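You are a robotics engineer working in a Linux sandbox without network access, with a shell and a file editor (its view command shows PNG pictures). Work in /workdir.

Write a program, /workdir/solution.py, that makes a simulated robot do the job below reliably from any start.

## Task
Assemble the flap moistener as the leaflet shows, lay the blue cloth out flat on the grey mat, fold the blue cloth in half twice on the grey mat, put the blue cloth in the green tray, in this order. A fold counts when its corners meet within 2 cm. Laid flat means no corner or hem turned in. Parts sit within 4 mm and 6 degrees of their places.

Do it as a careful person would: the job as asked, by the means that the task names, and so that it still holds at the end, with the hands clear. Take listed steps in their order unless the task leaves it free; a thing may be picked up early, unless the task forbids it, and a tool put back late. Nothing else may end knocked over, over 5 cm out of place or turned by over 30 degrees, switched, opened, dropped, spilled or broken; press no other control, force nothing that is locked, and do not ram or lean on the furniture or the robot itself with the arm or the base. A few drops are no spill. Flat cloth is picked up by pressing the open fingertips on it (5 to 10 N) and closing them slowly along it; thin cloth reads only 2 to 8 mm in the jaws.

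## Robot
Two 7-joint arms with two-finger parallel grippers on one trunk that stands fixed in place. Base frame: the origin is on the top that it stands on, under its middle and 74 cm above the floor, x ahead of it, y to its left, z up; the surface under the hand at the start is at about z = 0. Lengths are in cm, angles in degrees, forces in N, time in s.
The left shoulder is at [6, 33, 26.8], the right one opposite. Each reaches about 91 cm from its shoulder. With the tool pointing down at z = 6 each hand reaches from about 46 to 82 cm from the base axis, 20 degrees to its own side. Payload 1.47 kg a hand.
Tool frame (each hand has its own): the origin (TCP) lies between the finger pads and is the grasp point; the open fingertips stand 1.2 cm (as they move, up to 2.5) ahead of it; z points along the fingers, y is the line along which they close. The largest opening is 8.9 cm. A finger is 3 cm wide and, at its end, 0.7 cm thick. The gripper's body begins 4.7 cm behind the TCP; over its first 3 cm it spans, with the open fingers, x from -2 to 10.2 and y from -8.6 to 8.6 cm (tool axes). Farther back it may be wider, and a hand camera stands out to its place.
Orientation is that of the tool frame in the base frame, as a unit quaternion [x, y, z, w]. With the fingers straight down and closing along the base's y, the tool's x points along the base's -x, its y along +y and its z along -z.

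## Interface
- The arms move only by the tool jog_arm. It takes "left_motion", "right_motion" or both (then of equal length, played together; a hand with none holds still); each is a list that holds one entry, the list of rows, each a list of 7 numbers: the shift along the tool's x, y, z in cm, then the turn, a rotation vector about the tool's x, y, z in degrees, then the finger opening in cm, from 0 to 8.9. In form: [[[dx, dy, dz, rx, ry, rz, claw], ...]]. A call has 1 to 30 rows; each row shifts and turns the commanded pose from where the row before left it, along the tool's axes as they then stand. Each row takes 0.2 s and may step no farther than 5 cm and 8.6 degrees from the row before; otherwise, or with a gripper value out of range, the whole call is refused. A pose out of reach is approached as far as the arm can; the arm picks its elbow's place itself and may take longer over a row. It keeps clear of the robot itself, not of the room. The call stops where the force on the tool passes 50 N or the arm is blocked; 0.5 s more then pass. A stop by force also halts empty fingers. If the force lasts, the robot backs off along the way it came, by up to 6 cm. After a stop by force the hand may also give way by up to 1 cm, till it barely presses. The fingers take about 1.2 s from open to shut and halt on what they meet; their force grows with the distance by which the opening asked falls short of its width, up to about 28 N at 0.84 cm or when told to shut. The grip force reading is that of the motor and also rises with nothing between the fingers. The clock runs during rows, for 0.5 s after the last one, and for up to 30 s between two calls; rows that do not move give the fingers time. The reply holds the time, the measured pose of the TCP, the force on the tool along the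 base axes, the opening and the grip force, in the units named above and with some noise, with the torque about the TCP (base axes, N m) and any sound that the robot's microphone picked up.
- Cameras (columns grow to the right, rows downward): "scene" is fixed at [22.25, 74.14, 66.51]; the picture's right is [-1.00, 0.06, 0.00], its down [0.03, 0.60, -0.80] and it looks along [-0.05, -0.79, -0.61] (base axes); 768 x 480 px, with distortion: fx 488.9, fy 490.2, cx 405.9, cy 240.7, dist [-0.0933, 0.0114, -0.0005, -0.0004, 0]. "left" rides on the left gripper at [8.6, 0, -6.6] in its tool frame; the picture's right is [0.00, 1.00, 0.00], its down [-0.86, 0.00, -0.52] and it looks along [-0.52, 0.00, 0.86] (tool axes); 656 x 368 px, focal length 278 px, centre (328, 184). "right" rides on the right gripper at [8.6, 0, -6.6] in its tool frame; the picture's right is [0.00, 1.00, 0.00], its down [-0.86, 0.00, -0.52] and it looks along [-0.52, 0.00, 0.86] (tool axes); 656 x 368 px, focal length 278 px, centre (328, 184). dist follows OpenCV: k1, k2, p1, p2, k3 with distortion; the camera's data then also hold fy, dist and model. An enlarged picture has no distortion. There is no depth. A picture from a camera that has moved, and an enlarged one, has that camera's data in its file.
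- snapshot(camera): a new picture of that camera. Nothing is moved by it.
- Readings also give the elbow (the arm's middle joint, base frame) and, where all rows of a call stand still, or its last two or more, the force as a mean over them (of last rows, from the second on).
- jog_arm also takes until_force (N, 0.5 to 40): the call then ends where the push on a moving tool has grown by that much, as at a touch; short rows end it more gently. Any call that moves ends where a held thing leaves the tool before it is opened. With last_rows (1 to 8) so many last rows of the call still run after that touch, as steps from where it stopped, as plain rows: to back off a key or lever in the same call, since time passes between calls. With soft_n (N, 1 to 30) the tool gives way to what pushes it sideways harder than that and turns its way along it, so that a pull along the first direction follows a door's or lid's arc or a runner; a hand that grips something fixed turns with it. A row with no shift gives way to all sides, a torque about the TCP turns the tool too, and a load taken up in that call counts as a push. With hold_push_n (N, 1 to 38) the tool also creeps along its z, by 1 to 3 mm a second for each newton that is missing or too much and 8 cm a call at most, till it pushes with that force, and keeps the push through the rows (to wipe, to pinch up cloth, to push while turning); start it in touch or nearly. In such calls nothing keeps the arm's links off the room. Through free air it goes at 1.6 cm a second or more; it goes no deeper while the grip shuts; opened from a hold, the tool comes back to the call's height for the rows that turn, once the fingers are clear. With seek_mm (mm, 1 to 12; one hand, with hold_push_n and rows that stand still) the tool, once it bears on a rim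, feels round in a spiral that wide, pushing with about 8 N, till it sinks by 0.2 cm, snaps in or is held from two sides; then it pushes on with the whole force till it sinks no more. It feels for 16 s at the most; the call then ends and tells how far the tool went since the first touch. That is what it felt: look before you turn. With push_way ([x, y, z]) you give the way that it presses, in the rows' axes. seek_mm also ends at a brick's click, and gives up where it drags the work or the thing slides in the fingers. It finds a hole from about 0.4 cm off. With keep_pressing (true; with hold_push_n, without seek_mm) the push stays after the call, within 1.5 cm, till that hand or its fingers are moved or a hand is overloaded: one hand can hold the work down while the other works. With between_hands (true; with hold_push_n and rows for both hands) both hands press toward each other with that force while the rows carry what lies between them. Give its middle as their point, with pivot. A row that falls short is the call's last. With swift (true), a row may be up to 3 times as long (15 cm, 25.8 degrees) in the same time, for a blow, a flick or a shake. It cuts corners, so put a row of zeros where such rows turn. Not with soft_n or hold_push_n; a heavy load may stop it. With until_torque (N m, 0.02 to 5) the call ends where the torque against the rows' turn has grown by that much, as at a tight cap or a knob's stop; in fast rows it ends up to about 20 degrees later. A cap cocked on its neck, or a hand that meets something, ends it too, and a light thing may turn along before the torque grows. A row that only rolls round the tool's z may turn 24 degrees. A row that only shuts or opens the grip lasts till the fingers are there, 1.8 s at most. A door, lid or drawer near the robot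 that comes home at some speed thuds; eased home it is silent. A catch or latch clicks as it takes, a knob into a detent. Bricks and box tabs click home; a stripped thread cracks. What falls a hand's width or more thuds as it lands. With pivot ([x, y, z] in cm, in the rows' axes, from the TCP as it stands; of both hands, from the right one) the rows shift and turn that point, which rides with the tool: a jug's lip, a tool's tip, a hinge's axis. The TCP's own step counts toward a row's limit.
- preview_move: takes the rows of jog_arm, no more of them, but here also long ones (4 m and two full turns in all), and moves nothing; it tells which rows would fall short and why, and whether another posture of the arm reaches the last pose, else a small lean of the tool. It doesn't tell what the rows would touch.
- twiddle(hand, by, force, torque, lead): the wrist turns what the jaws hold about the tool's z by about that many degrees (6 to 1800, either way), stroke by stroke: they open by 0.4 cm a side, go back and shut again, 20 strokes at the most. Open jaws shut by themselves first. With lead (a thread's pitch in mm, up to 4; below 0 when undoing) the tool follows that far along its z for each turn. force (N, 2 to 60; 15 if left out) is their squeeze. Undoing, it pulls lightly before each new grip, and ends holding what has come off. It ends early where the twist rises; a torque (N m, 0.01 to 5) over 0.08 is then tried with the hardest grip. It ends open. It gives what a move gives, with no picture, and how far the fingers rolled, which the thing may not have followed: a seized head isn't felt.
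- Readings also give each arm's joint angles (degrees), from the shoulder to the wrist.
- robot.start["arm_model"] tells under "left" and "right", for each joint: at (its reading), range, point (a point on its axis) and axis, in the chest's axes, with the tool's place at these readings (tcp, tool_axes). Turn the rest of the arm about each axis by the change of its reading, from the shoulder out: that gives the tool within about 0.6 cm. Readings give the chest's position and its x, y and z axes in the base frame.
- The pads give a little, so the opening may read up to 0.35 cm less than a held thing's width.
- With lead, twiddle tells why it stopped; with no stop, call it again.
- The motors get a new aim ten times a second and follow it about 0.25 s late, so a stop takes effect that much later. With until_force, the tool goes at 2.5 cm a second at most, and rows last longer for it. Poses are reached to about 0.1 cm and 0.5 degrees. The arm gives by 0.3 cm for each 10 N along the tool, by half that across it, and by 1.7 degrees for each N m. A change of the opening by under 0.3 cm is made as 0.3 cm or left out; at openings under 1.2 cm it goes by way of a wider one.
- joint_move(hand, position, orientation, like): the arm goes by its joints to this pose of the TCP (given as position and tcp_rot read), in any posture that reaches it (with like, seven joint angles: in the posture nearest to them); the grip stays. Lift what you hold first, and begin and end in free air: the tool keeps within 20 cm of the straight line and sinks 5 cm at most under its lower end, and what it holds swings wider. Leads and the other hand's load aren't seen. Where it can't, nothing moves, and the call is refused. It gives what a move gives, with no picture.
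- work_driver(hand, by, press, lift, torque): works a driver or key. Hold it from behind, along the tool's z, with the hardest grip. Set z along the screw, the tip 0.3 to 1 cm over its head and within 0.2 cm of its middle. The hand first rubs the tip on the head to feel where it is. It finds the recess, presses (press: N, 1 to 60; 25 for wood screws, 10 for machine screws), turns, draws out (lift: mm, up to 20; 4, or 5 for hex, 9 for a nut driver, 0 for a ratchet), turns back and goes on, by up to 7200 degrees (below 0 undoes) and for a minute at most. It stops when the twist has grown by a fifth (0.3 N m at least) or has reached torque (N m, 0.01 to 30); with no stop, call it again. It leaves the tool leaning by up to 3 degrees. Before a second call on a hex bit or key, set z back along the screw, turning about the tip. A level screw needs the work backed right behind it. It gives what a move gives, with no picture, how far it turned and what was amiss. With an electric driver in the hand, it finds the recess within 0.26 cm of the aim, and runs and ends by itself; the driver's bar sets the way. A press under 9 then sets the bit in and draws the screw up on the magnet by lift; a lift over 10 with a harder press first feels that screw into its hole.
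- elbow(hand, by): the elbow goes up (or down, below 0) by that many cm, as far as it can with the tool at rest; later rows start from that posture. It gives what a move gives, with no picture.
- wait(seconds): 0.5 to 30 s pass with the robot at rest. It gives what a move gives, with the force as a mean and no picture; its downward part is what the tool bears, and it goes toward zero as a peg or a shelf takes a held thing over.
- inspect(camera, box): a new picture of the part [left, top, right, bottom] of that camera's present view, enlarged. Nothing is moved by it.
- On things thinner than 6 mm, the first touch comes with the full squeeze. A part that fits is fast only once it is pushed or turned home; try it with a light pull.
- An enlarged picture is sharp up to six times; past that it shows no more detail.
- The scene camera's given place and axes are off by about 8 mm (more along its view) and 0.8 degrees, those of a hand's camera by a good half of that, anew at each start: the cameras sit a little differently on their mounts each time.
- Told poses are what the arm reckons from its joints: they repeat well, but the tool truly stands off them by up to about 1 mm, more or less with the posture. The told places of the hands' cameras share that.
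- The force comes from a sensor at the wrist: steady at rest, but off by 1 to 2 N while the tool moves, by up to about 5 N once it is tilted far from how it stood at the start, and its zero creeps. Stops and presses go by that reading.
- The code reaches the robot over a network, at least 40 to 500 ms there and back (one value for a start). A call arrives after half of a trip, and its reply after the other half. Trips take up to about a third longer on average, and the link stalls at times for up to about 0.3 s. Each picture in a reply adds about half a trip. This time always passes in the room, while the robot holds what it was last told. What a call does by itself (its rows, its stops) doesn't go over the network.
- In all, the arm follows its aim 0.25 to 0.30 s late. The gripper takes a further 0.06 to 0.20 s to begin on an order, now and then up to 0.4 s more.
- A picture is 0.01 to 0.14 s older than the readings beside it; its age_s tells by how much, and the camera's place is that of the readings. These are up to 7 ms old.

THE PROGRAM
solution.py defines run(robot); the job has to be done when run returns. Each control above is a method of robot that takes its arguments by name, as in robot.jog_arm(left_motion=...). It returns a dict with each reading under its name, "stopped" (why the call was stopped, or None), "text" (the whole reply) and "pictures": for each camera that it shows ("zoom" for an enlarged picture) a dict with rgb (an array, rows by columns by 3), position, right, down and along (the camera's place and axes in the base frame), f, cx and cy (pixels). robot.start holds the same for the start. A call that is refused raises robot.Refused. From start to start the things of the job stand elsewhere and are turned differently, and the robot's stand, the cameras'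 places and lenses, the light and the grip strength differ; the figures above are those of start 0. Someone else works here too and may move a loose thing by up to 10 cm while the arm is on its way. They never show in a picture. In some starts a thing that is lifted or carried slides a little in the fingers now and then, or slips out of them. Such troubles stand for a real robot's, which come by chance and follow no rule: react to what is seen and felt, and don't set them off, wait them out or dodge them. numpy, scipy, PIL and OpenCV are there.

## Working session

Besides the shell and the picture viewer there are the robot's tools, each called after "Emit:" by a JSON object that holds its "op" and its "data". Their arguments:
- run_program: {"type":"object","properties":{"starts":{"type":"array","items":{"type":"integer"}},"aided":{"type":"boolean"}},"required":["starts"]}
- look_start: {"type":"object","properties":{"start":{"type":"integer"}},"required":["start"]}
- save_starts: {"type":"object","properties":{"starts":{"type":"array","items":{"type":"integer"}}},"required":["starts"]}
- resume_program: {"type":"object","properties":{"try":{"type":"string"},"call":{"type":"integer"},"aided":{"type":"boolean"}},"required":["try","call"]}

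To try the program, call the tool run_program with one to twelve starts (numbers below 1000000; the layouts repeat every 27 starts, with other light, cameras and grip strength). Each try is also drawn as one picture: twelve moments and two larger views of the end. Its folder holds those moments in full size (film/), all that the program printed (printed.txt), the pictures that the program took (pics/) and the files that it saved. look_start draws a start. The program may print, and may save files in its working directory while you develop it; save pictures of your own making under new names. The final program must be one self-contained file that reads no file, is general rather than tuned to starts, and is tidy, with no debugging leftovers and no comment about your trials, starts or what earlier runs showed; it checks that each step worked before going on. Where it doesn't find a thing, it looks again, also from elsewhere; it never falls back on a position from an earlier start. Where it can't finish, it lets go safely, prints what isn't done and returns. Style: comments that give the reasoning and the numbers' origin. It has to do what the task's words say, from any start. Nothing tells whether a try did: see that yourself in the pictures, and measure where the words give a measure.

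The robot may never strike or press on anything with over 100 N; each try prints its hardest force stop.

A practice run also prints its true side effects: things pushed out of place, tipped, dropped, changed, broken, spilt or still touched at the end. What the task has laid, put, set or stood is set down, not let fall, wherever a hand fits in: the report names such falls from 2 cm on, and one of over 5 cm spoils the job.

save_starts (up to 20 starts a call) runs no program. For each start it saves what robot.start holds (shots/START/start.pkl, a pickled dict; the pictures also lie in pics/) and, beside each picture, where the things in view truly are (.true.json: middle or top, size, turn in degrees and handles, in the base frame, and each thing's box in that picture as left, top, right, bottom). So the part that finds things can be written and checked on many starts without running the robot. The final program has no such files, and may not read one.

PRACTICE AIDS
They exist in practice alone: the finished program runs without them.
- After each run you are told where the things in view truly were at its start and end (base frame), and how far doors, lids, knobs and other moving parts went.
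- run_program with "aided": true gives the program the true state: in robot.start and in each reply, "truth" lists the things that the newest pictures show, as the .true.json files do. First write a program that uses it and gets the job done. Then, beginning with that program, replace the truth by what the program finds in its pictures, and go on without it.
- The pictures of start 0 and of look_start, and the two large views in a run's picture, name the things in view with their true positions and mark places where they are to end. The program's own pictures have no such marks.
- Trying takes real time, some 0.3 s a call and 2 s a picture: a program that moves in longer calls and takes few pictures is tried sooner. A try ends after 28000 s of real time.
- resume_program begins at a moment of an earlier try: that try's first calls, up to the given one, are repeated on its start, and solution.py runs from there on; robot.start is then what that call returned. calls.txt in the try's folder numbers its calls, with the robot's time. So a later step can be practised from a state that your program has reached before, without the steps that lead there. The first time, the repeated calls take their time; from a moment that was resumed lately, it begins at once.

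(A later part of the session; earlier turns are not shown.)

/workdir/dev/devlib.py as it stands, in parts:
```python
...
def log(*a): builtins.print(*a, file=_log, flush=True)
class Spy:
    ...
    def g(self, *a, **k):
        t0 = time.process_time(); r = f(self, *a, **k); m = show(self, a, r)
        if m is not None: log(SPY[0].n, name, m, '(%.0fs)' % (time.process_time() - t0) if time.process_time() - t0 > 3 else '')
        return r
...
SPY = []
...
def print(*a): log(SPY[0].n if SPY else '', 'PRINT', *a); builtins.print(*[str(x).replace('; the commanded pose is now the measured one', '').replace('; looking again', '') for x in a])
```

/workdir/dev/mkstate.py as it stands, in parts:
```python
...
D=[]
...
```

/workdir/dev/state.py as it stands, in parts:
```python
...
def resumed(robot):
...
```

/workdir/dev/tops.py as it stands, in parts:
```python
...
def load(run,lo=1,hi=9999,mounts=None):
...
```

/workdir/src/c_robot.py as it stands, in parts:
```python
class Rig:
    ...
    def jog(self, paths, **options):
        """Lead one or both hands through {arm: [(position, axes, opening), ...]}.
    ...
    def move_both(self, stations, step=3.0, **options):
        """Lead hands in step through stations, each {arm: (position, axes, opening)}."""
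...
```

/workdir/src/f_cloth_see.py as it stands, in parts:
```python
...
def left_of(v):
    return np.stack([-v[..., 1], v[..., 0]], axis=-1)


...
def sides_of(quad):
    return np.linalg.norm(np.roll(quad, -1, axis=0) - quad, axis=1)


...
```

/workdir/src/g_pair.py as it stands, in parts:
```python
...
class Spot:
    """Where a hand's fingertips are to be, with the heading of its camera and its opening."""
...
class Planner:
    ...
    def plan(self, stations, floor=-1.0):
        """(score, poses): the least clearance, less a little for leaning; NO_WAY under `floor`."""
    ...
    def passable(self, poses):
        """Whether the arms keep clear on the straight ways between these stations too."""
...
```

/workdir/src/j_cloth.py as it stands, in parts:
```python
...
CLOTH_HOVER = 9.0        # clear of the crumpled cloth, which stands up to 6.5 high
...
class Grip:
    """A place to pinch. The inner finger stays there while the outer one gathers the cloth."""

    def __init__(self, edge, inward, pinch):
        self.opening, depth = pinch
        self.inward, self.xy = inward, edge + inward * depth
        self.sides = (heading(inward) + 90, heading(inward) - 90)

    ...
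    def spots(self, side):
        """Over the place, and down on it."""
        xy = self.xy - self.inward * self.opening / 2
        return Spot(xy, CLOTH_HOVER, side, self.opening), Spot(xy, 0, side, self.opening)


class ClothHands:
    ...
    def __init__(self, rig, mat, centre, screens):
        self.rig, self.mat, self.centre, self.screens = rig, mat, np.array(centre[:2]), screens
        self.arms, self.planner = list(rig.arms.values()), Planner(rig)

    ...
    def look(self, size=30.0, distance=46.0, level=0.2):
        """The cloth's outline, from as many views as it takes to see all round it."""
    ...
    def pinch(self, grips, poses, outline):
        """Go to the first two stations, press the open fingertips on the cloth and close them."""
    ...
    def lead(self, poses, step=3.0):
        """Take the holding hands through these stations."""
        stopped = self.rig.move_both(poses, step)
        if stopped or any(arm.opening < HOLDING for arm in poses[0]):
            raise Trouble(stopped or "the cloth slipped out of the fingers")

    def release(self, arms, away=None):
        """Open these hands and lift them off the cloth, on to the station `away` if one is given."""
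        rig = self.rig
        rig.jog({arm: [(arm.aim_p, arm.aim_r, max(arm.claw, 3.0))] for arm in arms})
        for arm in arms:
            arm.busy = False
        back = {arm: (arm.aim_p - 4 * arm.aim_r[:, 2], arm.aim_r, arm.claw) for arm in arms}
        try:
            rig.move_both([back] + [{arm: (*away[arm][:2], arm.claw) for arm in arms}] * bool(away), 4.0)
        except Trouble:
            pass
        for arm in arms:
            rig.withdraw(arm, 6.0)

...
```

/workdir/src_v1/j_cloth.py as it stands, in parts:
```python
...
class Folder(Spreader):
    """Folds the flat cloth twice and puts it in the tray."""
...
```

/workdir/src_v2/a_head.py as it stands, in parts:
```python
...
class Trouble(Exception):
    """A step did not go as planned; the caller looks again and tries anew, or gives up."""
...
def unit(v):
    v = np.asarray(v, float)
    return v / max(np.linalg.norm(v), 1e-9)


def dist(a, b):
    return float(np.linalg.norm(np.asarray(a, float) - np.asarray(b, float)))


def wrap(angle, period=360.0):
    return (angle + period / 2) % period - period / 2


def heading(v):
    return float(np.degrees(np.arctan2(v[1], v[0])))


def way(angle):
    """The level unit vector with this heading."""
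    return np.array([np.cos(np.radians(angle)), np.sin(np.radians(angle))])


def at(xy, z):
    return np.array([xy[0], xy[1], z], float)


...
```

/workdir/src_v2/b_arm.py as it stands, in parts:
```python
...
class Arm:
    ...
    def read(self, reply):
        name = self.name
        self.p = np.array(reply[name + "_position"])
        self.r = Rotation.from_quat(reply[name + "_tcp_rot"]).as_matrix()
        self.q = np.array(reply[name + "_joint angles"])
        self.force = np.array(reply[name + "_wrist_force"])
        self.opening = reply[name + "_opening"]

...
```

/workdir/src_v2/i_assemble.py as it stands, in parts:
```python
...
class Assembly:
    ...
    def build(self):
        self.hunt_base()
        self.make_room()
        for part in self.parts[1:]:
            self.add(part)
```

View /workdir/view/a.png

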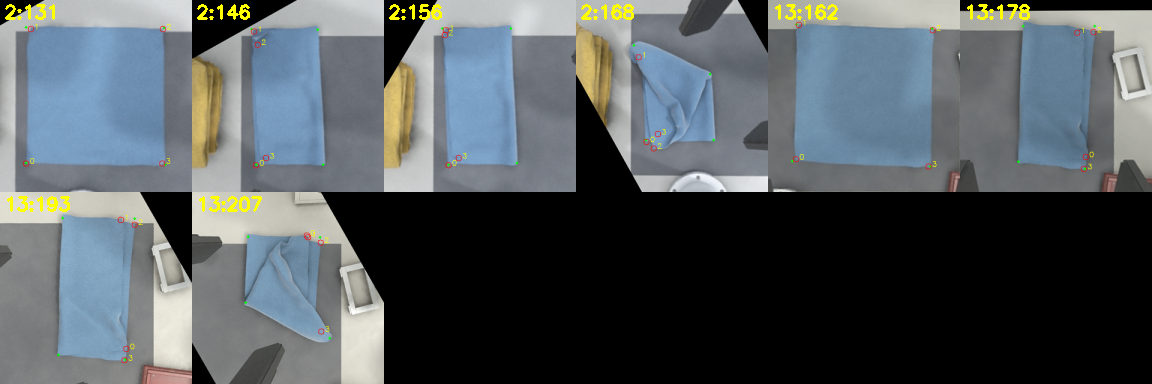

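```bash
cd /workdir; ls runs | sed 's/_start.*//' | uniq -c | tr '\n' ' '; grep -l "fold" runs/*/printed.txt | head -20
```

```text
      1 003       1 004       1 005       1 006       4 007       4 008       3 009       4 010       4 011       1 012       1 013       4 014       2 015       1 016       1 017       3 018       6 019       8 020       1 021       1 022      10 023       1 024       1 025       1 026      10 027 
```

```bash
cd /workdir; cat dev/devlib.py dev/mkstate.py dev/exp16.py; cat src/b_arm.py
```

```text
# ---- DEV ONLY ----
import builtins, pickle, time
_log = open('log.txt', 'w')
np.set_printoptions(precision=2, suppress=True, linewidth=200)
def log(*a): builtins.print(*a, file=_log, flush=True)
class Spy:
    def __init__(s, robot):
        s._r = robot; s.start = robot.start; s.Refused = robot.Refused; s.T = {}; s.n = 0; s.calls = open('spy.txt', 'w'); s.t0 = time.time(); s.note(robot.start); s.pics = []
        s.keep('start', robot.start); SPY.append(s)
    def note(s, r):
        for x in r.get('truth', []): s.T.setdefault(x['name'], {}).update(x)
        if 'left_position' in r: s.last = r
    def keep(s, tag, r):
        for c, p in r.get('pictures', {}).items():
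            q = {k: v for k, v in p.items() if k != 'rgb'}; q['png'] = cv2.imencode('.png', p['rgb'][..., ::-1])[1]
            s.pics.append(dict(n=s.n, tag=tag, cam=c, pic=q, truth=r.get('truth'), read={k: v for k, v in s.last.items() if k.startswith(('left_', 'right_', 'time'))}))
            pickle.dump(s.pics[-1], open('pics.pkl', 'ab'))
    def __getattr__(s, name):
        f = getattr(s._r, name)
        def call(**k):
            s.n += 1
            try: r = f(**k)
            except s._r.Refused as e:
                builtins.print(s.n, name, 'REFUSED', e, file=s.calls, flush=True); raise
            s.note(r); s.keep(k.get('camera', name), r)
            hs = [h for h in HANDS if h + '_motion' in k or k.get('hand') == h]
            o = {a: b for a, b in k.items() if not a.endswith('_motion') and a not in ('position', 'orientation', 'like', 'hand')}
            msg = [x[:170] for x in r['text'].split('\n') if 'left_position' in r and not x.startswith(('left_', 'right_', 'chest', 'time_s')) and 'joints allow' not in x]
            builtins.print(s.n, '%.0f' % (time.time() - s.t0), r.get('time_s', ''), name, o, *['%s%d p%s f%s o%s q%s' % (h[0].upper(), len(k[h + '_motion'][0]) if h + '_motion' in k else 0, r[h + '_position'], r[h + '_wrist_force'], r[h + '_opening'], [int(x) for x in r[h + '_joint angles']]) for h in hs if h + '_position' in r], *msg, file=s.calls, flush=True)
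            return r
        return call
def truth_obstacles(rig, T):
    for n, x in T.items():
        if 'centre' in x and 'size' in x and 'cloth' not in n:
            sz = x['size'] if n != 'white roller' else [3.8, 8.8, 4.2]
            rig.obstacles[n] = Box(x['centre'][:2], x['yaw'], sz[0], sz[1], x['foot_top_z'][1])
    if 'grey mat' in T and 'moistener leaflet' in T:
        m = np.array(T['grey mat']['top'][:2]); n = way(T['grey mat']['yaw'] + 90)
        if n @ (np.array(T['moistener leaflet']['centre'][:2]) - m) < 0: n = -n
        rig.obstacles['wall'] = Wall(m + 48.5 * n, n)
def cam_pose(eye, side, lean=0.0):
    r = hand_down(side, CAMERA_LEAN - lean)
    return np.asarray(eye, float) - r @ CAMERA_AT, r
def guarded(f):
    def run(robot):
        try: f(robot)
        except Exception as e:
            import traceback; log(traceback.format_exc()[-1200:]); builtins.print('EXC', repr(e)[:100])
    return run

def _wrap(cls, name, show):
    f = getattr(cls, name)
    def g(self, *a, **k):
        t0 = time.process_time(); r = f(self, *a, **k); m = show(self, a, r)
        if m is not None: log(SPY[0].n, name, m, '(%.0fs)' % (time.process_time() - t0) if time.process_time() - t0 > 3 else '')
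        return r
    setattr(cls, name, g)
SPY = []
FITS = open('fits.pkl', 'wb')
def _fit(s, a, r):
    p = s.part; pts = s.edges(np.zeros(6))[0] @ p.r.T + p.p; u = s.view.project(pts)
    pickle.dump(dict(n=SPY[0].n, name=p.name, share=s.share, u=u, shown=s.view.shows(u)), FITS); FITS.flush()
    return '%s %.2f %s yaw %.1f tilt %.1f moved %s' % (p.name, s.share, p.p, p.yaw, np.degrees(np.arccos(min(p.r[2, 2], 1))), (p.middle() - s.middle) @ s.axes)
_wrap(Fit, 'adopt', _fit)
_wrap(Assembly, 'take', lambda s, a, r: '%s %s pitch %s open %s' % (a[0].name, r[0].name, r[1], r[0].opening))
_wrap(Assembly, 'insert', lambda s, a, r: '%s %s' % (a[1].name, r))
_wrap(Assembly, 'in_place', lambda s, a, r: '%s %s %s' % (a[0].name, r, (a[0].p - s.seat_of(a[0])) @ s.bearer(a[0]).r))
_wrap(Assembly, 'slide', lambda s, a, r: '%s %s' % (a, r))
_wrap(Assembly, 'make_room', lambda s, a, r: '')
_wrap(Assembly, 'hunt', lambda s, a, r: a[0].name)
def print(*a): log(SPY[0].n if SPY else '', 'PRINT', *a); builtins.print(*[str(x).replace('; the commanded pose is now the measured one', '').replace('; looking again', '') for x in a])
# mkstate.py RUN... : embed what a resumed run needs (arm model, mounts, mat, obstacles) in dev/state.py
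import sys,os,pickle,base64,json,glob,numpy as np
D=[]
for name in sys.argv[1:]:
    run='/workdir/runs/'+name; s=int(run.split('start')[1])
    st=pickle.load(open(f'/workdir/shots/{s if s<29 else s%27}/start.pkl','rb'))
    extra={k:st[k] for k in ('arm_model','chest position')}
    extra['pictures']={h:dict(f=st['pictures'][h]['f'],rgb=np.zeros((368,656,0),np.uint8)) for h in('left','right')}
    T={}
    for f in glob.glob(f'/workdir/shots/{s if s<29 else s%27}/**/*.true.json',recursive=True):
        d=json.load(open(f)); d=d if isinstance(d,list) else d.get('things',d)
        for x in d: T.setdefault(x['name'],{}).update(x)
    room=pickle.load(open(run+'/room.pkl','rb')) if os.path.exists(run+'/room.pkl') else None
    D.append(dict(start=s,extra=extra,mounts=pickle.load(open(run+'/mounts.pkl','rb')),mat=pickle.load(open(run+'/mat.pkl','rb'))[0],T=T,room=room,scene=st['pictures']['scene']['position']))
open('state.py','w').write('import base64\nSTATES = pickle.loads(base64.b64decode(%r))\nSTATE = {}\n'%base64.b64encode(pickle.dumps(D))+'''
def resumed(robot):
    robot = Spy(robot); now = robot.wait(seconds=0.5); eye = robot.snapshot(camera='scene')['pictures']['scene']['position']
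    STATE.update(min(STATES, key=lambda s: dist(s['scene'], eye)))
    robot.start = {**now, **STATE['extra']}; rig = Rig(robot)
    for h, a in rig.arms.items(): a.mount[:] = STATE['mounts'][h]; a.claw = 0 if a.opening < 1.2 else min(a.opening, 8.9)
    pickle.dump(STATE['mounts'], open('mounts.pkl', 'wb')); pickle.dump((STATE['mat'], ''), open('mat.pkl', 'wb'))
    if STATE['room']:
        for n, (c, d) in STATE['room'].items(): o = globals()[c].__new__(globals()[c]); o.__dict__.update(d); rig.obstacles[n] = o
    else: truth_obstacles(rig, STATE['T'])
    pickle.dump({n: (type(o).__name__, o.__dict__) for n, o in rig.obstacles.items()}, open('room.pkl', 'wb'))
    return robot, rig, STATE['mat']
''')
def report(job, tag, c, d):
    view = job.rig.look_down(Box(c + 2 * d, 0, 10, 10, 0).corners()[::2], 24)
    t = SPY[0].T['blue cloth']; k = min(t['own_corners'], key=lambda k: dist(k[:2], c))
    log(SPY[0].n, tag, 'in %.1f aside %.1f z %.1f' % ((k[:2] - c) @ d, (k[:2] - c) @ left_of(d), k[2]), t['lies_open'])
    pickle.dump(dict(n=SPY[0].n, loop=np.array([c + 2 * d]), corners=[(c, 0)], truth=t), OUTS); OUTS.flush()
def stroke(job, c, d, depth, o0, o1, push=4):
    rig = job.rig; best = (-9, None)
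    for arm in job.arms:
        for side in (heading(d) + 90, heading(d) - 90):
            spots = [Spot(c + d * (depth - o0 / 2), 7, side, o0), Spot(c + d * (depth - o0 / 2), 0, side, o0), Spot(c + d * (depth - o1 / 2), 0, side, o1)]
            score, poses = job.planner.plan([{arm: s} for s in spots])
            if poses is not None and score > best[0]: best = (score, poses, arm)
    if best[1] is None: return False
    _, poses, arm = best
    job.approach(poses); p, r, _ = poses[1][arm]
    rig.move(arm, p + 1.5 * UP, r); job.touch(arm, p)
    start = arm.aim_p; rows = []
    for s in (0, 0, *np.linspace(0, 1, 12)[1:], 1, 1):
        o = o0 + (o1 - o0) * s
        rows.append((start - at(d, 0) * (o - o0) / 2 + UP * (tip_lead(o) - tip_lead(o0)), arm.aim_r, o))
    rig.jog({arm: rows}, hold_push_n=push)
    log('   end', arm.name, arm.tips(), arm.force, arm.opening)
    arm.busy = False; rig.move(arm, at(arm.aim_p, 12))
    return True
def run(robot):
    robot, rig, mat = resumed(robot)
    t = robot.T['blue cloth']; job = Folder(rig, mat, np.mean(t['own_corners'], axis=0), [])
    o = job.look(); quad = o.quad()
    for c in quad:
        cut = -o.depth(c); d = unit(quad.mean(axis=0) - c)
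        if cut < 1.1: continue
        log('CORNER', c, 'cut %.1f' % cut)
        try:
            report(job, 'before', c, d)
            if not stroke(job, c, d, min(2 * cut + 3.2, 8.5), 1.2, 8.9): log('unreachable'); continue
            report(job, 'open', c, d)
            cut = -job.look().depth(c)
            if cut < 0.8: continue
            stroke(job, c, d, cut + 0.8 + 6, 6, 2.5); report(job, 'close', c, d)
            stroke(job, c, d, 8, 1.2, 8.9); report(job, 'open', c, d)
        except Trouble as e: log('TROUBLE', e)
    job.look()
# ---------------------------------------------------------------------------------------------
# The arms: kinematics, clearance and paths
# ---------------------------------------------------------------------------------------------

FULL_OPEN = 8.9
CAMERA_AT = np.array([8.6, 0.0, -6.6])     # the hand's camera in tool axes, from the data sheet
CAMERA_LEAN = 31.2                         # it looks this far across the tool's z

# Capsules (link, from, to, radius) round the right arm stretched upward, from the foot of its
# first axis, fitted to its outline in the scene camera. The left arm is its mirror image.
LINK_SHAPES = [
    (0, (0, 0, 2), (0, 0, 16), 5.4), (1, (0, 0, 16), (0, 0, 27), 5.0),
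    (2, (0, 0, 27), (0, 6.5, 27), 4.8), (2, (0, 6.5, 27), (0, 6.5, 37), 4.6),
    (2, (0, 6.5, 37), (0, 0, 41), 4.6), (3, (0, 0, 41), (0, 0, 50), 4.6),
    (3, (0, 0, 50), (5, 0, 56), 4.6), (4, (5, 0, 56), (5, -8, 56), 4.6),
    (4, (5, -8, 56), (-2.5, -7, 65), 4.4), (4, (-2.5, -7, 65), (-2.5, 0, 68), 4.4),
    (5, (-2.5, 0, 68), (-2.5, 0, 76), 4.2), (5, (-2.5, 0, 76), (-2.5, -6, 84), 3.2),
    (5, (-2.5, -6, 84), (-2.5, -6, 90), 3.4), (6, (-2.5, -2, 90), (-2.5, 2, 90), 4.2),
    (6, (-2.5, 0, 90), (-10, 0, 90), 4.2), (6, (-10, 0, 90), (-10, 0, 101), 4.2)]
# The camera mast between the arms: its foot, its bracket and its pole, measured likewise.
MAST_SHAPES = [((0, 0, 0), (0, 0, 6), 6.0), ((-8, 0, 11.5), (3.5, 0, 11.5), 3.8),
               ((-1, 0, 14), (-18, 0, 80), 2.6)]


def beads(a, b, radius):
    """A capsule as a row of spheres (x, y, z, radius)."""
    count = int(np.ceil(dist(a, b) / radius)) + 1
    return np.c_[np.linspace(a, b, count), np.full(count, radius)]


def gap(a, b):
    """The least distance between two sets of spheres."""
    d = np.linalg.norm(a[:, None, :3] - b[None, :, :3], axis=2)
    return float((d - a[:, None, 3] - b[None, :, 3]).min())


MAST = np.vstack([beads(*shape) for shape in MAST_SHAPES])


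def tip_lead(opening):
    """How far the fingertips stand ahead of the TCP.

    The fingers ride on 5.5 cm links: 1.2 cm when open, 2.5 cm at most, as touching the top
    confirms.
    """
    return 5.5 * np.sqrt(1 - ((opening - 1.807) / 11) ** 2) - 3.004


def hand_shape(opening):
    """Spheres round the gripper in tool axes: the fingers, and the rest with the camera.

    Measured with the other hand's camera: a pad is 4 cm long, a backing doubles its thickness
    from 0.9 cm behind the tip on, and then the links bow outward.
    """
    tip, half = tip_lead(opening), opening / 2
    fingers = [(x, s * (half + 0.36), tip - back, 0.38) for s in (-1, 1)
               for x in (-1.15, 0, 1.15) for back in (0.38, 2.0, 3.6)]
    fingers += [(0, s * (half + 0.7), tip - back, 0.75) for s in (-1, 1) for back in (1.5, 3.0)]
    rest = [(0, s * y, z, r) for s in (-1, 1) for y, z, r in (
        (half + 1.0, tip - 5.0, 1.1), (half + 2.7, tip - 6.2, 1.0),
        (4.1 + 0.38 * opening, -4.4 - 0.28 * opening, 1.2), (3, -6.9, 2.4), (2, -9.5, 3.8))]
    rest += [(0, 0, -6.9, 2.4), (0, 0, -13, 4.0), (-4.5, 0, -10, 2.6), (8.4, 0, -6.9, 2.2),
             (5.5, 0, -9.5, 1.6)]
    return np.array(fingers), np.array(rest)


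def finger_outlines(opening):
    """The corners of the pads, backings and links of both fingers, in tool axes."""
    tip, half = tip_lead(opening), opening / 2
    pieces = ((1.6, ((-0.1, -0.1), (0.85, -0.1), (-0.1, 4.2), (0.85, 4.2))),
              (0.95, ((0.5, 0.8), (1.55, 0.8), (0.5, 4.2), (1.55, 4.2))),
              (1.6, ((0.1, 3.9), (2.0, 3.9), (4.8, 6.3), (-1.0, 6.3))))
    return [np.array([(x, side * (half + out), tip - back) for x in (-width, width)
                      for out, back in profile]) for side in (-1, 1) for width, profile in pieces]


class Arm:
    """One arm's model and its present state."""

    def __init__(self, name, start):
        self.name = name
        model, chest = start["arm_model"][name], np.array(start["chest position"])
        self.limits = np.array(model["range"])
        # Refer the told model to the posture with all joints at zero.
        self.points = np.array(model["point"]) + chest
        self.axes = np.array([unit(a) for a in model["axis"]])
        self.tcp = np.array(model["tcp"]) + chest
        self.tool = Rotation.from_matrix(np.array(model["tool_axes"]).T).as_matrix()
        self.tcp, self.tool, self.points, self.axes, _ = self.chain(-np.array(model["at"]))
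        self.base = self.points[0, :2]
        self.mirror = np.sign(self.axes[0, 2])
        foot, flip = at(self.base, 0), np.array([1, self.mirror, 1])
        shapes = [(link, beads(foot + flip * a, foot + flip * b, r))
                  for link, a, b, r in LINK_SHAPES]
        self.link_of = np.concatenate([np.full(len(s), link) for link, s in shapes])
        self.shape = np.vstack([s for _, s in shapes])
        self.mount = np.zeros(6)
        self.busy = False
        self.read(start)
        self.aim_p, self.aim_r, self.claw = self.p, self.r, FULL_OPEN
        picture = start["pictures"][name]
        self.focal, self.frame = picture["f"], np.array(np.shape(picture["rgb"])[1::-1])

    def read(self, reply):
        name = self.name
        self.p = np.array(reply[name + "_position"])
        self.r = Rotation.from_quat(reply[name + "_tcp_rot"]).as_matrix()
        self.q = np.array(reply[name + "_joint angles"])
        self.force = np.array(reply[name + "_wrist_force"])
        self.opening = reply[name + "_opening"]

    def tips(self):
        return self.p + self.r[:, 2] * tip_lead(self.opening)

    def frame_round(self, points):
        """The box of the camera's picture, in its own proportions, that holds these points."""
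        local = ((points - self.p) @ self.r - CAMERA_AT) @ turn((0, 1, 0), -CAMERA_LEAN)
        pixels = np.c_[local[:, 1], -local[:, 0]] / local[:, 2:] * self.focal + self.frame / 2
        low, high = np.clip(pixels.min(axis=0) - 12, 0, None), pixels.max(axis=0) + 12
        size = self.frame * np.clip(((high - low) / self.frame).max(), 0.4, 1)
        corner = np.clip((low + high - size) / 2, 0, self.frame - size)
        return [int(v) for v in (*corner, *(corner + size))]

    def chain(self, q):
        """The tool's pose, the joints' points and axes, and each link's motion from zero."""
        r, t, points, axes, links = np.eye(3), np.zeros(3), [], [], []
        for point, axis, angle in zip(self.points, self.axes, q):
            links.append((r, t))
            points.append(r @ point + t)
            axes.append(r @ axis)
            r = r @ turn(axis, angle)
            t = points[-1] - r @ point
        return r @ self.tcp + t, r @ self.tool, np.array(points), np.array(axes), links

    def follow(self, p, r, q):
        """Joint angles near q for this pose, with joint 3 (the elbow's swing) kept; or None."""
        q, free = np.array(q, float), [0, 1, 3, 4, 5, 6]
        for _ in range(40):
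            now_p, now_r, points, axes, _ = self.chain(q)
            miss = np.r_[(p - now_p) / 30, np.radians(rotvec(r @ now_r.T))]
            if np.abs(miss).max() < 2e-3:
                inside = (q > self.limits[:, 0] + 3) & (q < self.limits[:, 1] - 1.5)
                return q if inside.all() else None
            jac = np.r_[np.cross(axes, now_p - points).T / 30, axes.T][:, free]
            step = jac.T @ np.linalg.solve(jac @ jac.T + 1e-3 * np.eye(6), miss)
            q[free] += np.degrees(step * min(1, 0.5 / np.abs(step).max()))
        return None

    def posture(self, p, r, swing=0.0):
        """The elbow-up posture for this pose, or None. Joint 7 is 0 with the camera outward."""
        wrist = p - 24.7 * r[:, 2]
        outward = heading(wrist[:2] - self.base)
        q = [self.mirror * outward - swing, 0, swing, 110, 0, 70,
             np.clip(self.mirror * wrap(outward - side_of(r)), -165, 165)]
        return self.follow(np.asarray(p, float), r, q)

    def spheres(self, q, opening):
        """The links, the gripper's body and the fingers as spheres in the base frame."""
        p, r, _, _, links = self.chain(q)
        arm = self.shape.copy()
        for index, (link_r, link_t) in enumerate(links):
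            own = self.link_of == index
            arm[own, :3] = arm[own, :3] @ link_r.T + link_t
        fingers, body = hand_shape(opening)
        for part in (fingers, body):
            part[:, :3] = part[:, :3] @ r.T + p
        return arm, body, fingers
```

```bash
cd /workdir
python3 - <<'E'
import re
p='src/j_cloth.py'; s=open(p).read()
s=s.replace("""        back = {arm: (arm.aim_p - 4 * arm.aim_r[:, 2], arm.aim_r, arm.claw) for arm in arms}
        try:
            rig.move_both([back] + [{arm: (*away[arm][:2], arm.claw) for arm in arms}] * bool(away), 4.0)
""","""        stations = [{arm: (arm.aim_p - 4 * arm.aim_r[:, 2], arm.aim_r, arm.claw) for arm in arms}]
        if away is not None:
            stations.append({arm: (*away[arm][:2], arm.claw) for arm in arms})
        try:
            rig.move_both(stations, 4.0)
""")
s=s.replace("""    def __init__(self, edge, inward, pinch):
        self.opening, depth = pinch
""","""    def __init__(self, edge, inward, pinch):
        self.opening, depth, self.dip = (*pinch, 0.0)[:3]
""")
s=s.replace("""        return Spot(xy, CLOTH_HOVER, side, self.opening), Spot(xy, 0, side, self.opening)""","""        return (Spot(xy, CLOTH_HOVER, side, self.opening),
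                Spot(xy, 0, side, self.opening, -self.inward * self.dip))""")
open(p,'w').write(s)
E
cd dev; python3 mkstate.py 027_start13; python3 - <<'E'
import pickle
st=pickle.load(open('/workdir/shots/13/start.pkl','rb')); print(st['arm_model']['left']['range'])
E
cat > exp18.py <<'E'
def K(): return np.array(SPY[0].T['blue cloth']['own_corners'])
def report(tag, goal=None, d=None):
    k = K(); D = np.linalg.norm(k[:, None] - k[None], axis=2) + 99 * np.eye(4)
    if d is None: log('  ##', tag, 'D %.1f xy %.1f' % (max(dist(a, b) for a in k for b in k), max(dist(a[:2], b[:2]) for a in k for b in k)), k.tolist()); return
    log('  ##', tag, 'near', D.min(1), *['%d(in %.1f as %.1f z %.1f)' % (i, (x[:2] - goal) @ d, (x[:2] - goal) @ left_of(d), x[2]) for i, x in enumerate(k)])
def arc(grip, goal, side, tilt, low, beyond):
    end = goal.xy - goal.inward * beyond; half = dist(grip.xy, end) / 2
    return [*grip.spots(side), *(Spot(grip.xy + (end - grip.xy) * s, low + z * half, side, 0, -goal.inward * tilt * t)
            for s, z, t in ((0.04, 0.2, 0), (0.22, 0.65, 0.15), (0.48, 0.88, 0.4), (0.72, 0.72, 0.7), (0.92, 0.28, 0.95), (1, 0, 1)))]
def let_go(job, arms, out, brush, poses):
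    if brush:
        job.rig.jog({a: [(a.aim_p, a.aim_r, 3.0)] for a in arms})
        job.rig.move_both([{a: (a.aim_p + at(out, 0) * brush, a.aim_r, 3.0) for a in arms}], 1.0)
    job.release(arms, None)
def fold1(job, outline, V):
    quad, best = outline.quad(), (-4.0, None)
    for k, sense in itertools.product(range(4), (1, -1)):
        a, b, c, d = (quad[(k + sense * i) % 4] for i in range(4))
        s = 0.5 - V['a'] / 28.4; pairs = {}
        for arm, t in zip(job.arms, (s, 1 - s)):
            p, q = a + (b - a) * t, d + (c - d) * t
            pairs[arm] = (Grip(p, unit(q - p), V['p1']), Grip(q, unit(p - q), V['p1']))
        if V.get('dir') is not None and pairs[arm][0].inward @ way(V['dir']) < 0.7: continue
        for turned in itertools.product((0, 1), repeat=2):
            ways = {arm: arc(g, h, g.sides[w], V['t1'], V['z1'], V['b1']) for (arm, (g, h)), w in zip(pairs.items(), turned)}
            score, poses = job.planner.plan([dict(zip(ways, spots)) for spots in zip(*ways.values())], best[0])
            if poses is not None and score > best[0] and job.planner.passable(poses): best = (score, poses, pairs, (c + d) / 2)
    if best[1] is None: raise Trouble('no plan 1')
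    _, poses, pairs, edge = best; out = -pairs[job.arms[0]][1].inward; log('fold1 score', best[0], 'dir', heading(out))
    job.pinch({arm: pair[0] for arm, pair in pairs.items()}, poses, outline)
    job.lead(poses[2:], 2.0); let_go(job, job.arms, out, V['br1'], poses)
    job.centre = (edge + quad.mean(axis=0)) / 2
    return edge, out
def fold2(job, outline, open_side, V):
    quad, best = outline.quad(), (-3.0, None)
    first = int(np.argmin(sides_of(quad))) % 2
    edges = [(quad[k] + quad[(k + 1) % 4]) / 2 + open_side * V['o2'] for k in (first, first + 2)]
    for (start, end), arm in itertools.product((edges, edges[::-1]), job.arms):
        grip, goal = (Grip(a, unit(b - a), V['p2']) for a, b in ((start, end), (end, start)))
        for side in grip.sides:
            score, poses = job.planner.plan([{arm: s} for s in arc(grip, goal, side, V['t2'], V['z2'], V['b2'])])
            if poses is not None and score > best[0]: best = (score, poses, arm, grip, goal, end)
    if best[1] is None: raise Trouble('no plan 2')
    _, poses, arm, grip, goal, end = best; log('fold2 score', best[0], arm.name, heading(grip.inward))
    job.pinch({arm: grip}, poses, outline)
    job.lead(poses[2:], 2.0); let_go(job, [arm], -goal.inward, V['br2'], poses)
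    job.centre = goal.xy + goal.inward * 3.5
    return end, -goal.inward
def start_job(robot):
    robot, rig, mat = resumed(robot)
    return Folder(rig, mat, np.mean(robot.T['blue cloth']['own_corners'], axis=0), [])
def run(robot):
    job = start_job(robot); log(V)
    outline = job.look(); report('flat')
    edge, a = fold1(job, outline, V); outline = job.look(26, 36, 0.4); report('fold1', edge, -a)
    edge, b = fold2(job, outline, a, V); outline = job.look(16, 28, 0.7); report('fold2', edge, -b); report('fold2')
E
cat > go.sh <<'E'
#!/bin/bash
# go.sh expfile 'python overrides'
cd /workdir/dev
echo "V = dict(a=9, p1=(3.4,3.6), t1=45, z1=0.7, b1=0, br1=0, o2=1.0, p2=(4.5,3.0,4), t2=45, z2=1.1, b2=0, br2=0); V.update($2)" > v.py
./build.sh dev/clothlog.py dev/state.py dev/v.py dev/$1 dev/tail.py
E
chmod +x go.sh; ./go.sh exp18.py ''; cat build.sh; grep -n "^16[0-4] " ../runs/027_start13/calls.txt | cut -c1-150
```

```text
[[-175.0, 175.0], [-116.0, 118.0], [-175.0, 175.0], [-3.0, 181.0], [-175.0, 175.0], [-95.0, 178.0], [-175.0, 175.0]]
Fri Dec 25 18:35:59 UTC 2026
#!/bin/bash
cd /workdir; cat src/[a-y]_*.py dev/devlib.py "$@" > solution.py; python3 -m py_compile solution.py; date
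160:160 408.0 s jog_arm
161:161 411.7 s jog_arm
162:162 412.0 s snapshot
163:163 416.9 s jog_arm
164:164 419.4 s jog_arm
```

Emit:
{"op": "resume_program", "data": {"try": "027_start13", "call": 162, "aided": true}}

```text
start 13: the program ran to its end; ended at 488 s after 32 calls; force stops 0; side effects: none; picture: runs/028_start13/film.png
truly, at the start (base frame, cm): moistener foot middle [11.2, -6.9, 0.8], turned -97.0 degrees; blue well middle [21.1, -21.2, 2.6], turned -96.0 degrees; felt wick middle [6.6, -19.4, 0.9], turned 94.0 degrees; white roller middle [28.4, -27.7, 2.2], turned -5.0 degrees; steel collar middle [36.2, -7.3, 0.6], turned 14.0 degrees; blue cloth middle [25.8, 22.7, 2.3], its own corners [[21.4, 24.4, 0.4], [24.5, 12.3, 0.2], [22.0, 21.9, 4.5], [22.3, 32.1, 0.1]], 22% lying open; grey mat top [28.3, 19.0, 0.0], turned -90.0 degrees; green tray top [34.4, -45.7, 0.4], turned -90.0 degrees; green tray middle [34.4, -45.7, 1.1], turned -90.0 degrees; roller chock middle [28.6, -27.7, 0.6], turned -96.0 degrees; moistener leaflet middle [63.9, -14.8, 13.3], turned -88.0 degrees
truly, at the end (base frame, cm): moistener foot middle [11.2, -6.9, 0.8], turned -97.0 degrees; blue well middle [21.1, -21.2, 2.6], turned -96.0 degrees; felt wick middle [6.6, -19.4, 0.9], turned 94.0 degrees; white roller middle [28.4, -27.7, 2.2], turned -5.0 degrees; steel collar middle [36.2, -7.3, 0.6], turned 14.0 degrees; blue cloth middle [24.2, 9.3, 0.7], its own corners [[17.5, 3.1, 0.7], [20.3, 9.6, 0.3], [18.6, 2.9, 0.9], [17.1, 3.1, 0.7]], 26% lying open; grey mat top [28.3, 19.0, 0.0], turned -90.0 degrees; green tray top [34.4, -45.7, 0.4], turned -90.0 degrees; moistener leaflet middle [63.9, -14.8, 13.3], turned -88.0 degrees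; green tray middle [34.4, -45.7, 1.1], turned -90.0 degrees; roller chock middle [28.6, -27.7, 0.6], turned -96.0 degrees
```

```bash
cd /workdir/dev; cut -c1-250 ../runs/028_start13/log.txt; H=17 python3 outs.py 3 1.2 028_start13
```

```text
{'a': 9, 'p1': (3.4, 3.6), 't1': 45, 'z1': 0.7, 'b1': 0, 'br1': 0, 'o2': 1.0, 'p2': (4.5, 3.0, 4), 't2': 45, 'z2': 1.1, 'b2': 0, 'br2': 0}
5 look truth [[18.2, 30.2, 0.3], [46.2, 29.5, 0.1], [45.1, 1.7, 0.1], [16.7, 2.5, 0.5]] 0.98 1.1
5 look area 1.01 long 41 sides [28.74 28.26 28.62 28.41] cut [0.43 0.16 0.57 0.63] over 1.0 hems [0.11, 0.16, 0.16] 
  ## flat D 40.0 xy 40.0 [[18.2, 30.2, 0.3], [46.2, 29.5, 0.1], [45.1, 1.7, 0.1], [16.7, 2.5, 0.5]]
fold1 score 1.3003702377153226 dir -92.25277921694666
13 pinched left +0.0 [40.32 26.47  0.34] o 0.32 f [-2.   0.4  8.5] 
14 pinched right +0.0 [23.11 26.96  0.18] o 0.23 f [0.9 1.7 5.9] 
15 release l [40.03  5.33  1.02] -2 0.23 r [21.91  5.25  0.87] -2 0.20
21 look truth [[18.0, 4.1, 1.7], [42.7, 7.4, 0.5], [45.3, 1.0, 0.1], [17.3, 3.2, 0.8]] 0.5 1.9
21 look area 0.50 long 32 sides [28.2  14.05 28.72 14.42] cut [0.34 0.12 0.62 0.31] over 1.6 hems [0.11, 0.11] 
  ## fold1 near [1.45 6.92 6.92 1.45] 0(in 1.7 as 12.9 z 1.7) 1(in 6.0 as -11.6 z 0.5) 2(in -0.3 as -14.5 z 0.1) 3(in 0.8 as 13.6 z 0.8)
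fold2 score 2.0 left 176.62752889124224
26 pinched left +0.0 [43.17  7.29  0.22] o 0.43 f [ 0.8 -0.1  6.9] 
27 release l [20.45  9.09  1.42] -94 0.32
32 look truth [[17.5, 3.1, 0.7], [20.3, 9.6, 0.3], [18.6, 2.9, 0.9], [17.1, 3.1, 0.7]] 0.26 2.8
32 look area 0.25 long 21 sides [14.02 14.7  14.49 14.41] cut [0.44 0.46 0.66 1.04] over -5.4 hems [1.65, np.float64(1.66), 1.78] 
  ## fold2 near [0.4  6.94 1.14 0.4 ] 0(in 0.2 as -5.9 z 0.7) 1(in 2.6 as 0.7 z 0.3) 2(in 1.3 as -6.1 z 0.9) 3(in -0.2 as -5.9 z 0.7)
  ## fold2 D 7.3 xy 7.2 [[17.5, 3.1, 0.7], [20.3, 9.6, 0.3], [18.6, 2.9, 0.9], [17.1, 3.1, 0.7]]
```

View /workdir/view/a.png

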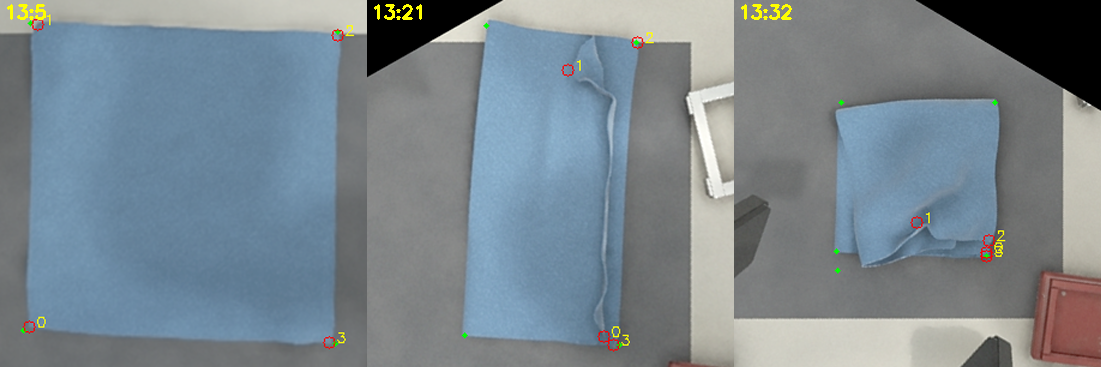

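```bash
cd /workdir/dev; python3 - <<'E'
s=open('exp18.py').read()
s=s.replace("""    end = goal.xy - goal.inward * beyond; half = dist(grip.xy, end) / 2
    return [*grip.spots(side), *(Spot(grip.xy + (end - grip.xy) * s, low + z * half, side, 0,""","""    end = goal.xy - goal.inward * beyond; half = dist(grip.xy, end) / 2; swing = wrap(heading(-goal.inward) - heading(grip.inward))
    return [*grip.spots(side), *(Spot(grip.xy + (end - grip.xy) * s, low + z * half, side + swing * s, 0,""")
s=s.replace("""        job.rig.move_both([{a: (a.aim_p + at(out, 0) * brush, a.aim_r, 3.0) for a in arms}], 1.0)""","""        job.rig.move_both([{a: (a.aim_p + at(out[a], 0) * brush, a.aim_r, 3.0) for a in arms}], 1.0)""")
s=s.replace("""        if V.get('dir')""","""        if V['a'] == 0:
            m = quad.mean(axis=0); pairs = {arm: tuple(Grip(x, unit(m - x), V['p1']) for x in xs) for arm, xs in zip(job.arms, ((a, d), (b, c)))}
        if V.get('dir')""")
s=s.replace("out = -pairs[job.arms[0]][1].inward;","out = unit(edge - quad.mean(axis=0));")
s=s.replace("let_go(job, job.arms, out, V['br1'], poses)","let_go(job, job.arms, {a: -p[1].inward for a, p in pairs.items()}, V['br1'], poses)")
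s=s.replace("let_go(job, [arm], -goal.inward,","let_go(job, [arm], {arm: -goal.inward},")
s=s.replace("""        job.rig.jog({a: [(a.aim_p, a.aim_r, 3.0)] for a in arms})
""","""        job.rig.jog({a: [(a.aim_p + at(out[a], 0) * o / 2 * 0.8, a.aim_r, o) for o in (0.7, 1.4, 2.1)] for a in arms})
""").replace("a.aim_r, 3.0) for a in arms}], 1.0)","a.aim_r, 2.1) for a in arms}], 1.0)")
open('exp18.py','w').write(s)
E
./go.sh exp18.py 'a=12.2,p1=(3.8,2.4,2),br1=3,t1=30,br2=3,t2=30,o2=2.5'
```

```text
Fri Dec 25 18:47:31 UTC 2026
```

Emit:
{"op": "resume_program", "data": {"try": "027_start13", "call": 162, "aided": true}}

```text
start 13: the program ran to its end; ended at 455 s after 18 calls; force stops 0; side effects: blotting cloth is still touched; picture: runs/029_start13/film.png
truly, at the start (base frame, cm): moistener foot middle [11.2, -6.9, 0.8], turned -97.0 degrees; blue well middle [21.1, -21.2, 2.6], turned -96.0 degrees; felt wick middle [6.6, -19.4, 0.9], turned 94.0 degrees; white roller middle [28.4, -27.7, 2.2], turned -5.0 degrees; steel collar middle [36.2, -7.3, 0.6], turned 14.0 degrees; blue cloth middle [25.8, 22.7, 2.3], its own corners [[21.4, 24.4, 0.4], [24.5, 12.3, 0.2], [22.0, 21.9, 4.5], [22.3, 32.1, 0.1]], 22% lying open; grey mat top [28.3, 19.0, 0.0], turned -90.0 degrees; green tray top [34.4, -45.7, 0.4], turned -90.0 degrees; green tray middle [34.4, -45.7, 1.1], turned -90.0 degrees; roller chock middle [28.6, -27.7, 0.6], turned -96.0 degrees; moistener leaflet middle [63.9, -14.8, 13.3], turned -88.0 degrees
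truly, at the end (base frame, cm): moistener foot middle [11.2, -6.9, 0.8], turned -97.0 degrees; blue well middle [21.1, -21.2, 2.6], turned -96.0 degrees; felt wick middle [6.6, -19.4, 0.9], turned 94.0 degrees; white roller middle [28.4, -27.7, 2.2], turned -5.0 degrees; steel collar middle [36.2, -7.3, 0.6], turned 14.0 degrees; blue cloth middle [32.0, 26.9, 0.3], its own corners [[18.6, 33.5, 0.3], [46.6, 33.1, 0.1], [45.9, 28.4, 0.5], [19.5, 30.8, 2.0]], 46% lying open; grey mat top [28.3, 19.0, 0.0], turned -90.0 degrees; green tray top [34.4, -45.7, 0.4], turned -90.0 degrees; folded yellow t-shirt middle [30.6, 53.8, 3.0], turned -89.0 degrees; yellow t-shirt middle [28.8, 54.4, 5.2], its own corners (two of the hem, then the upper outer ends) [[38.5, 57.5, 4.9], [38.2, 51.0, 5.5], [31.6, 48.8, 5.0], [31.0, 60.0, 5.0]], the middle of its top edge [38.7, 54.5, 4.7], 28% lying open; folded yellow t-shirt middle [30.1, 54.2, 1.0], turned -91.0 degrees
EXC Trouble('an arm cannot reach its aim')
```

```bash
cd /workdir/dev; ./go.sh exp18.py 'a=0,p1=(3.8,2.6,2),br1=3,t1=30,br2=3,t2=0,o2=2.5'
```

```text
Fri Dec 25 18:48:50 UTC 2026
```

Emit:
{"op": "resume_program", "data": {"try": "027_start13", "call": 162, "aided": true}}

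```text
start 13: the program ran to its end; ended at 492 s after 37 calls; force stops 0; side effects: none; picture: runs/030_start13/film.png
truly, at the start (base frame, cm): moistener foot middle [11.2, -6.9, 0.8], turned -97.0 degrees; blue well middle [21.1, -21.2, 2.6], turned -96.0 degrees; felt wick middle [6.6, -19.4, 0.9], turned 94.0 degrees; white roller middle [28.4, -27.7, 2.2], turned -5.0 degrees; steel collar middle [36.2, -7.3, 0.6], turned 14.0 degrees; blue cloth middle [25.8, 22.7, 2.3], its own corners [[21.4, 24.4, 0.4], [24.5, 12.3, 0.2], [22.0, 21.9, 4.5], [22.3, 32.1, 0.1]], 22% lying open; grey mat top [28.3, 19.0, 0.0], turned -90.0 degrees; green tray top [34.4, -45.7, 0.4], turned -90.0 degrees; green tray middle [34.4, -45.7, 1.1], turned -90.0 degrees; roller chock middle [28.6, -27.7, 0.6], turned -96.0 degrees; moistener leaflet middle [63.9, -14.8, 13.3], turned -88.0 degrees
truly, at the end (base frame, cm): moistener foot middle [11.2, -6.9, 0.8], turned -98.0 degrees; blue well middle [21.1, -21.2, 2.6], turned -96.0 degrees; felt wick middle [6.6, -19.4, 0.9], turned 94.0 degrees; white roller middle [28.4, -27.7, 2.2], turned -5.0 degrees; steel collar middle [36.2, -7.3, 0.6], turned 14.0 degrees; blue cloth middle [19.1, 4.9, 0.5], its own corners [[13.2, -1.1, 0.3], [11.0, 0.0, 0.2], [14.0, -1.7, 2.4], [12.1, -0.7, 0.3]], 27% lying open; grey mat top [28.3, 19.0, 0.0], turned -90.0 degrees; green tray top [34.4, -45.7, 0.4], turned -90.0 degrees; roller chock middle [28.6, -27.7, 0.6], turned -96.0 degrees; moistener leaflet middle [63.9, -14.8, 13.3], turned -88.0 degrees; green tray middle [34.4, -45.7, 1.1], turned -90.0 degrees
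```

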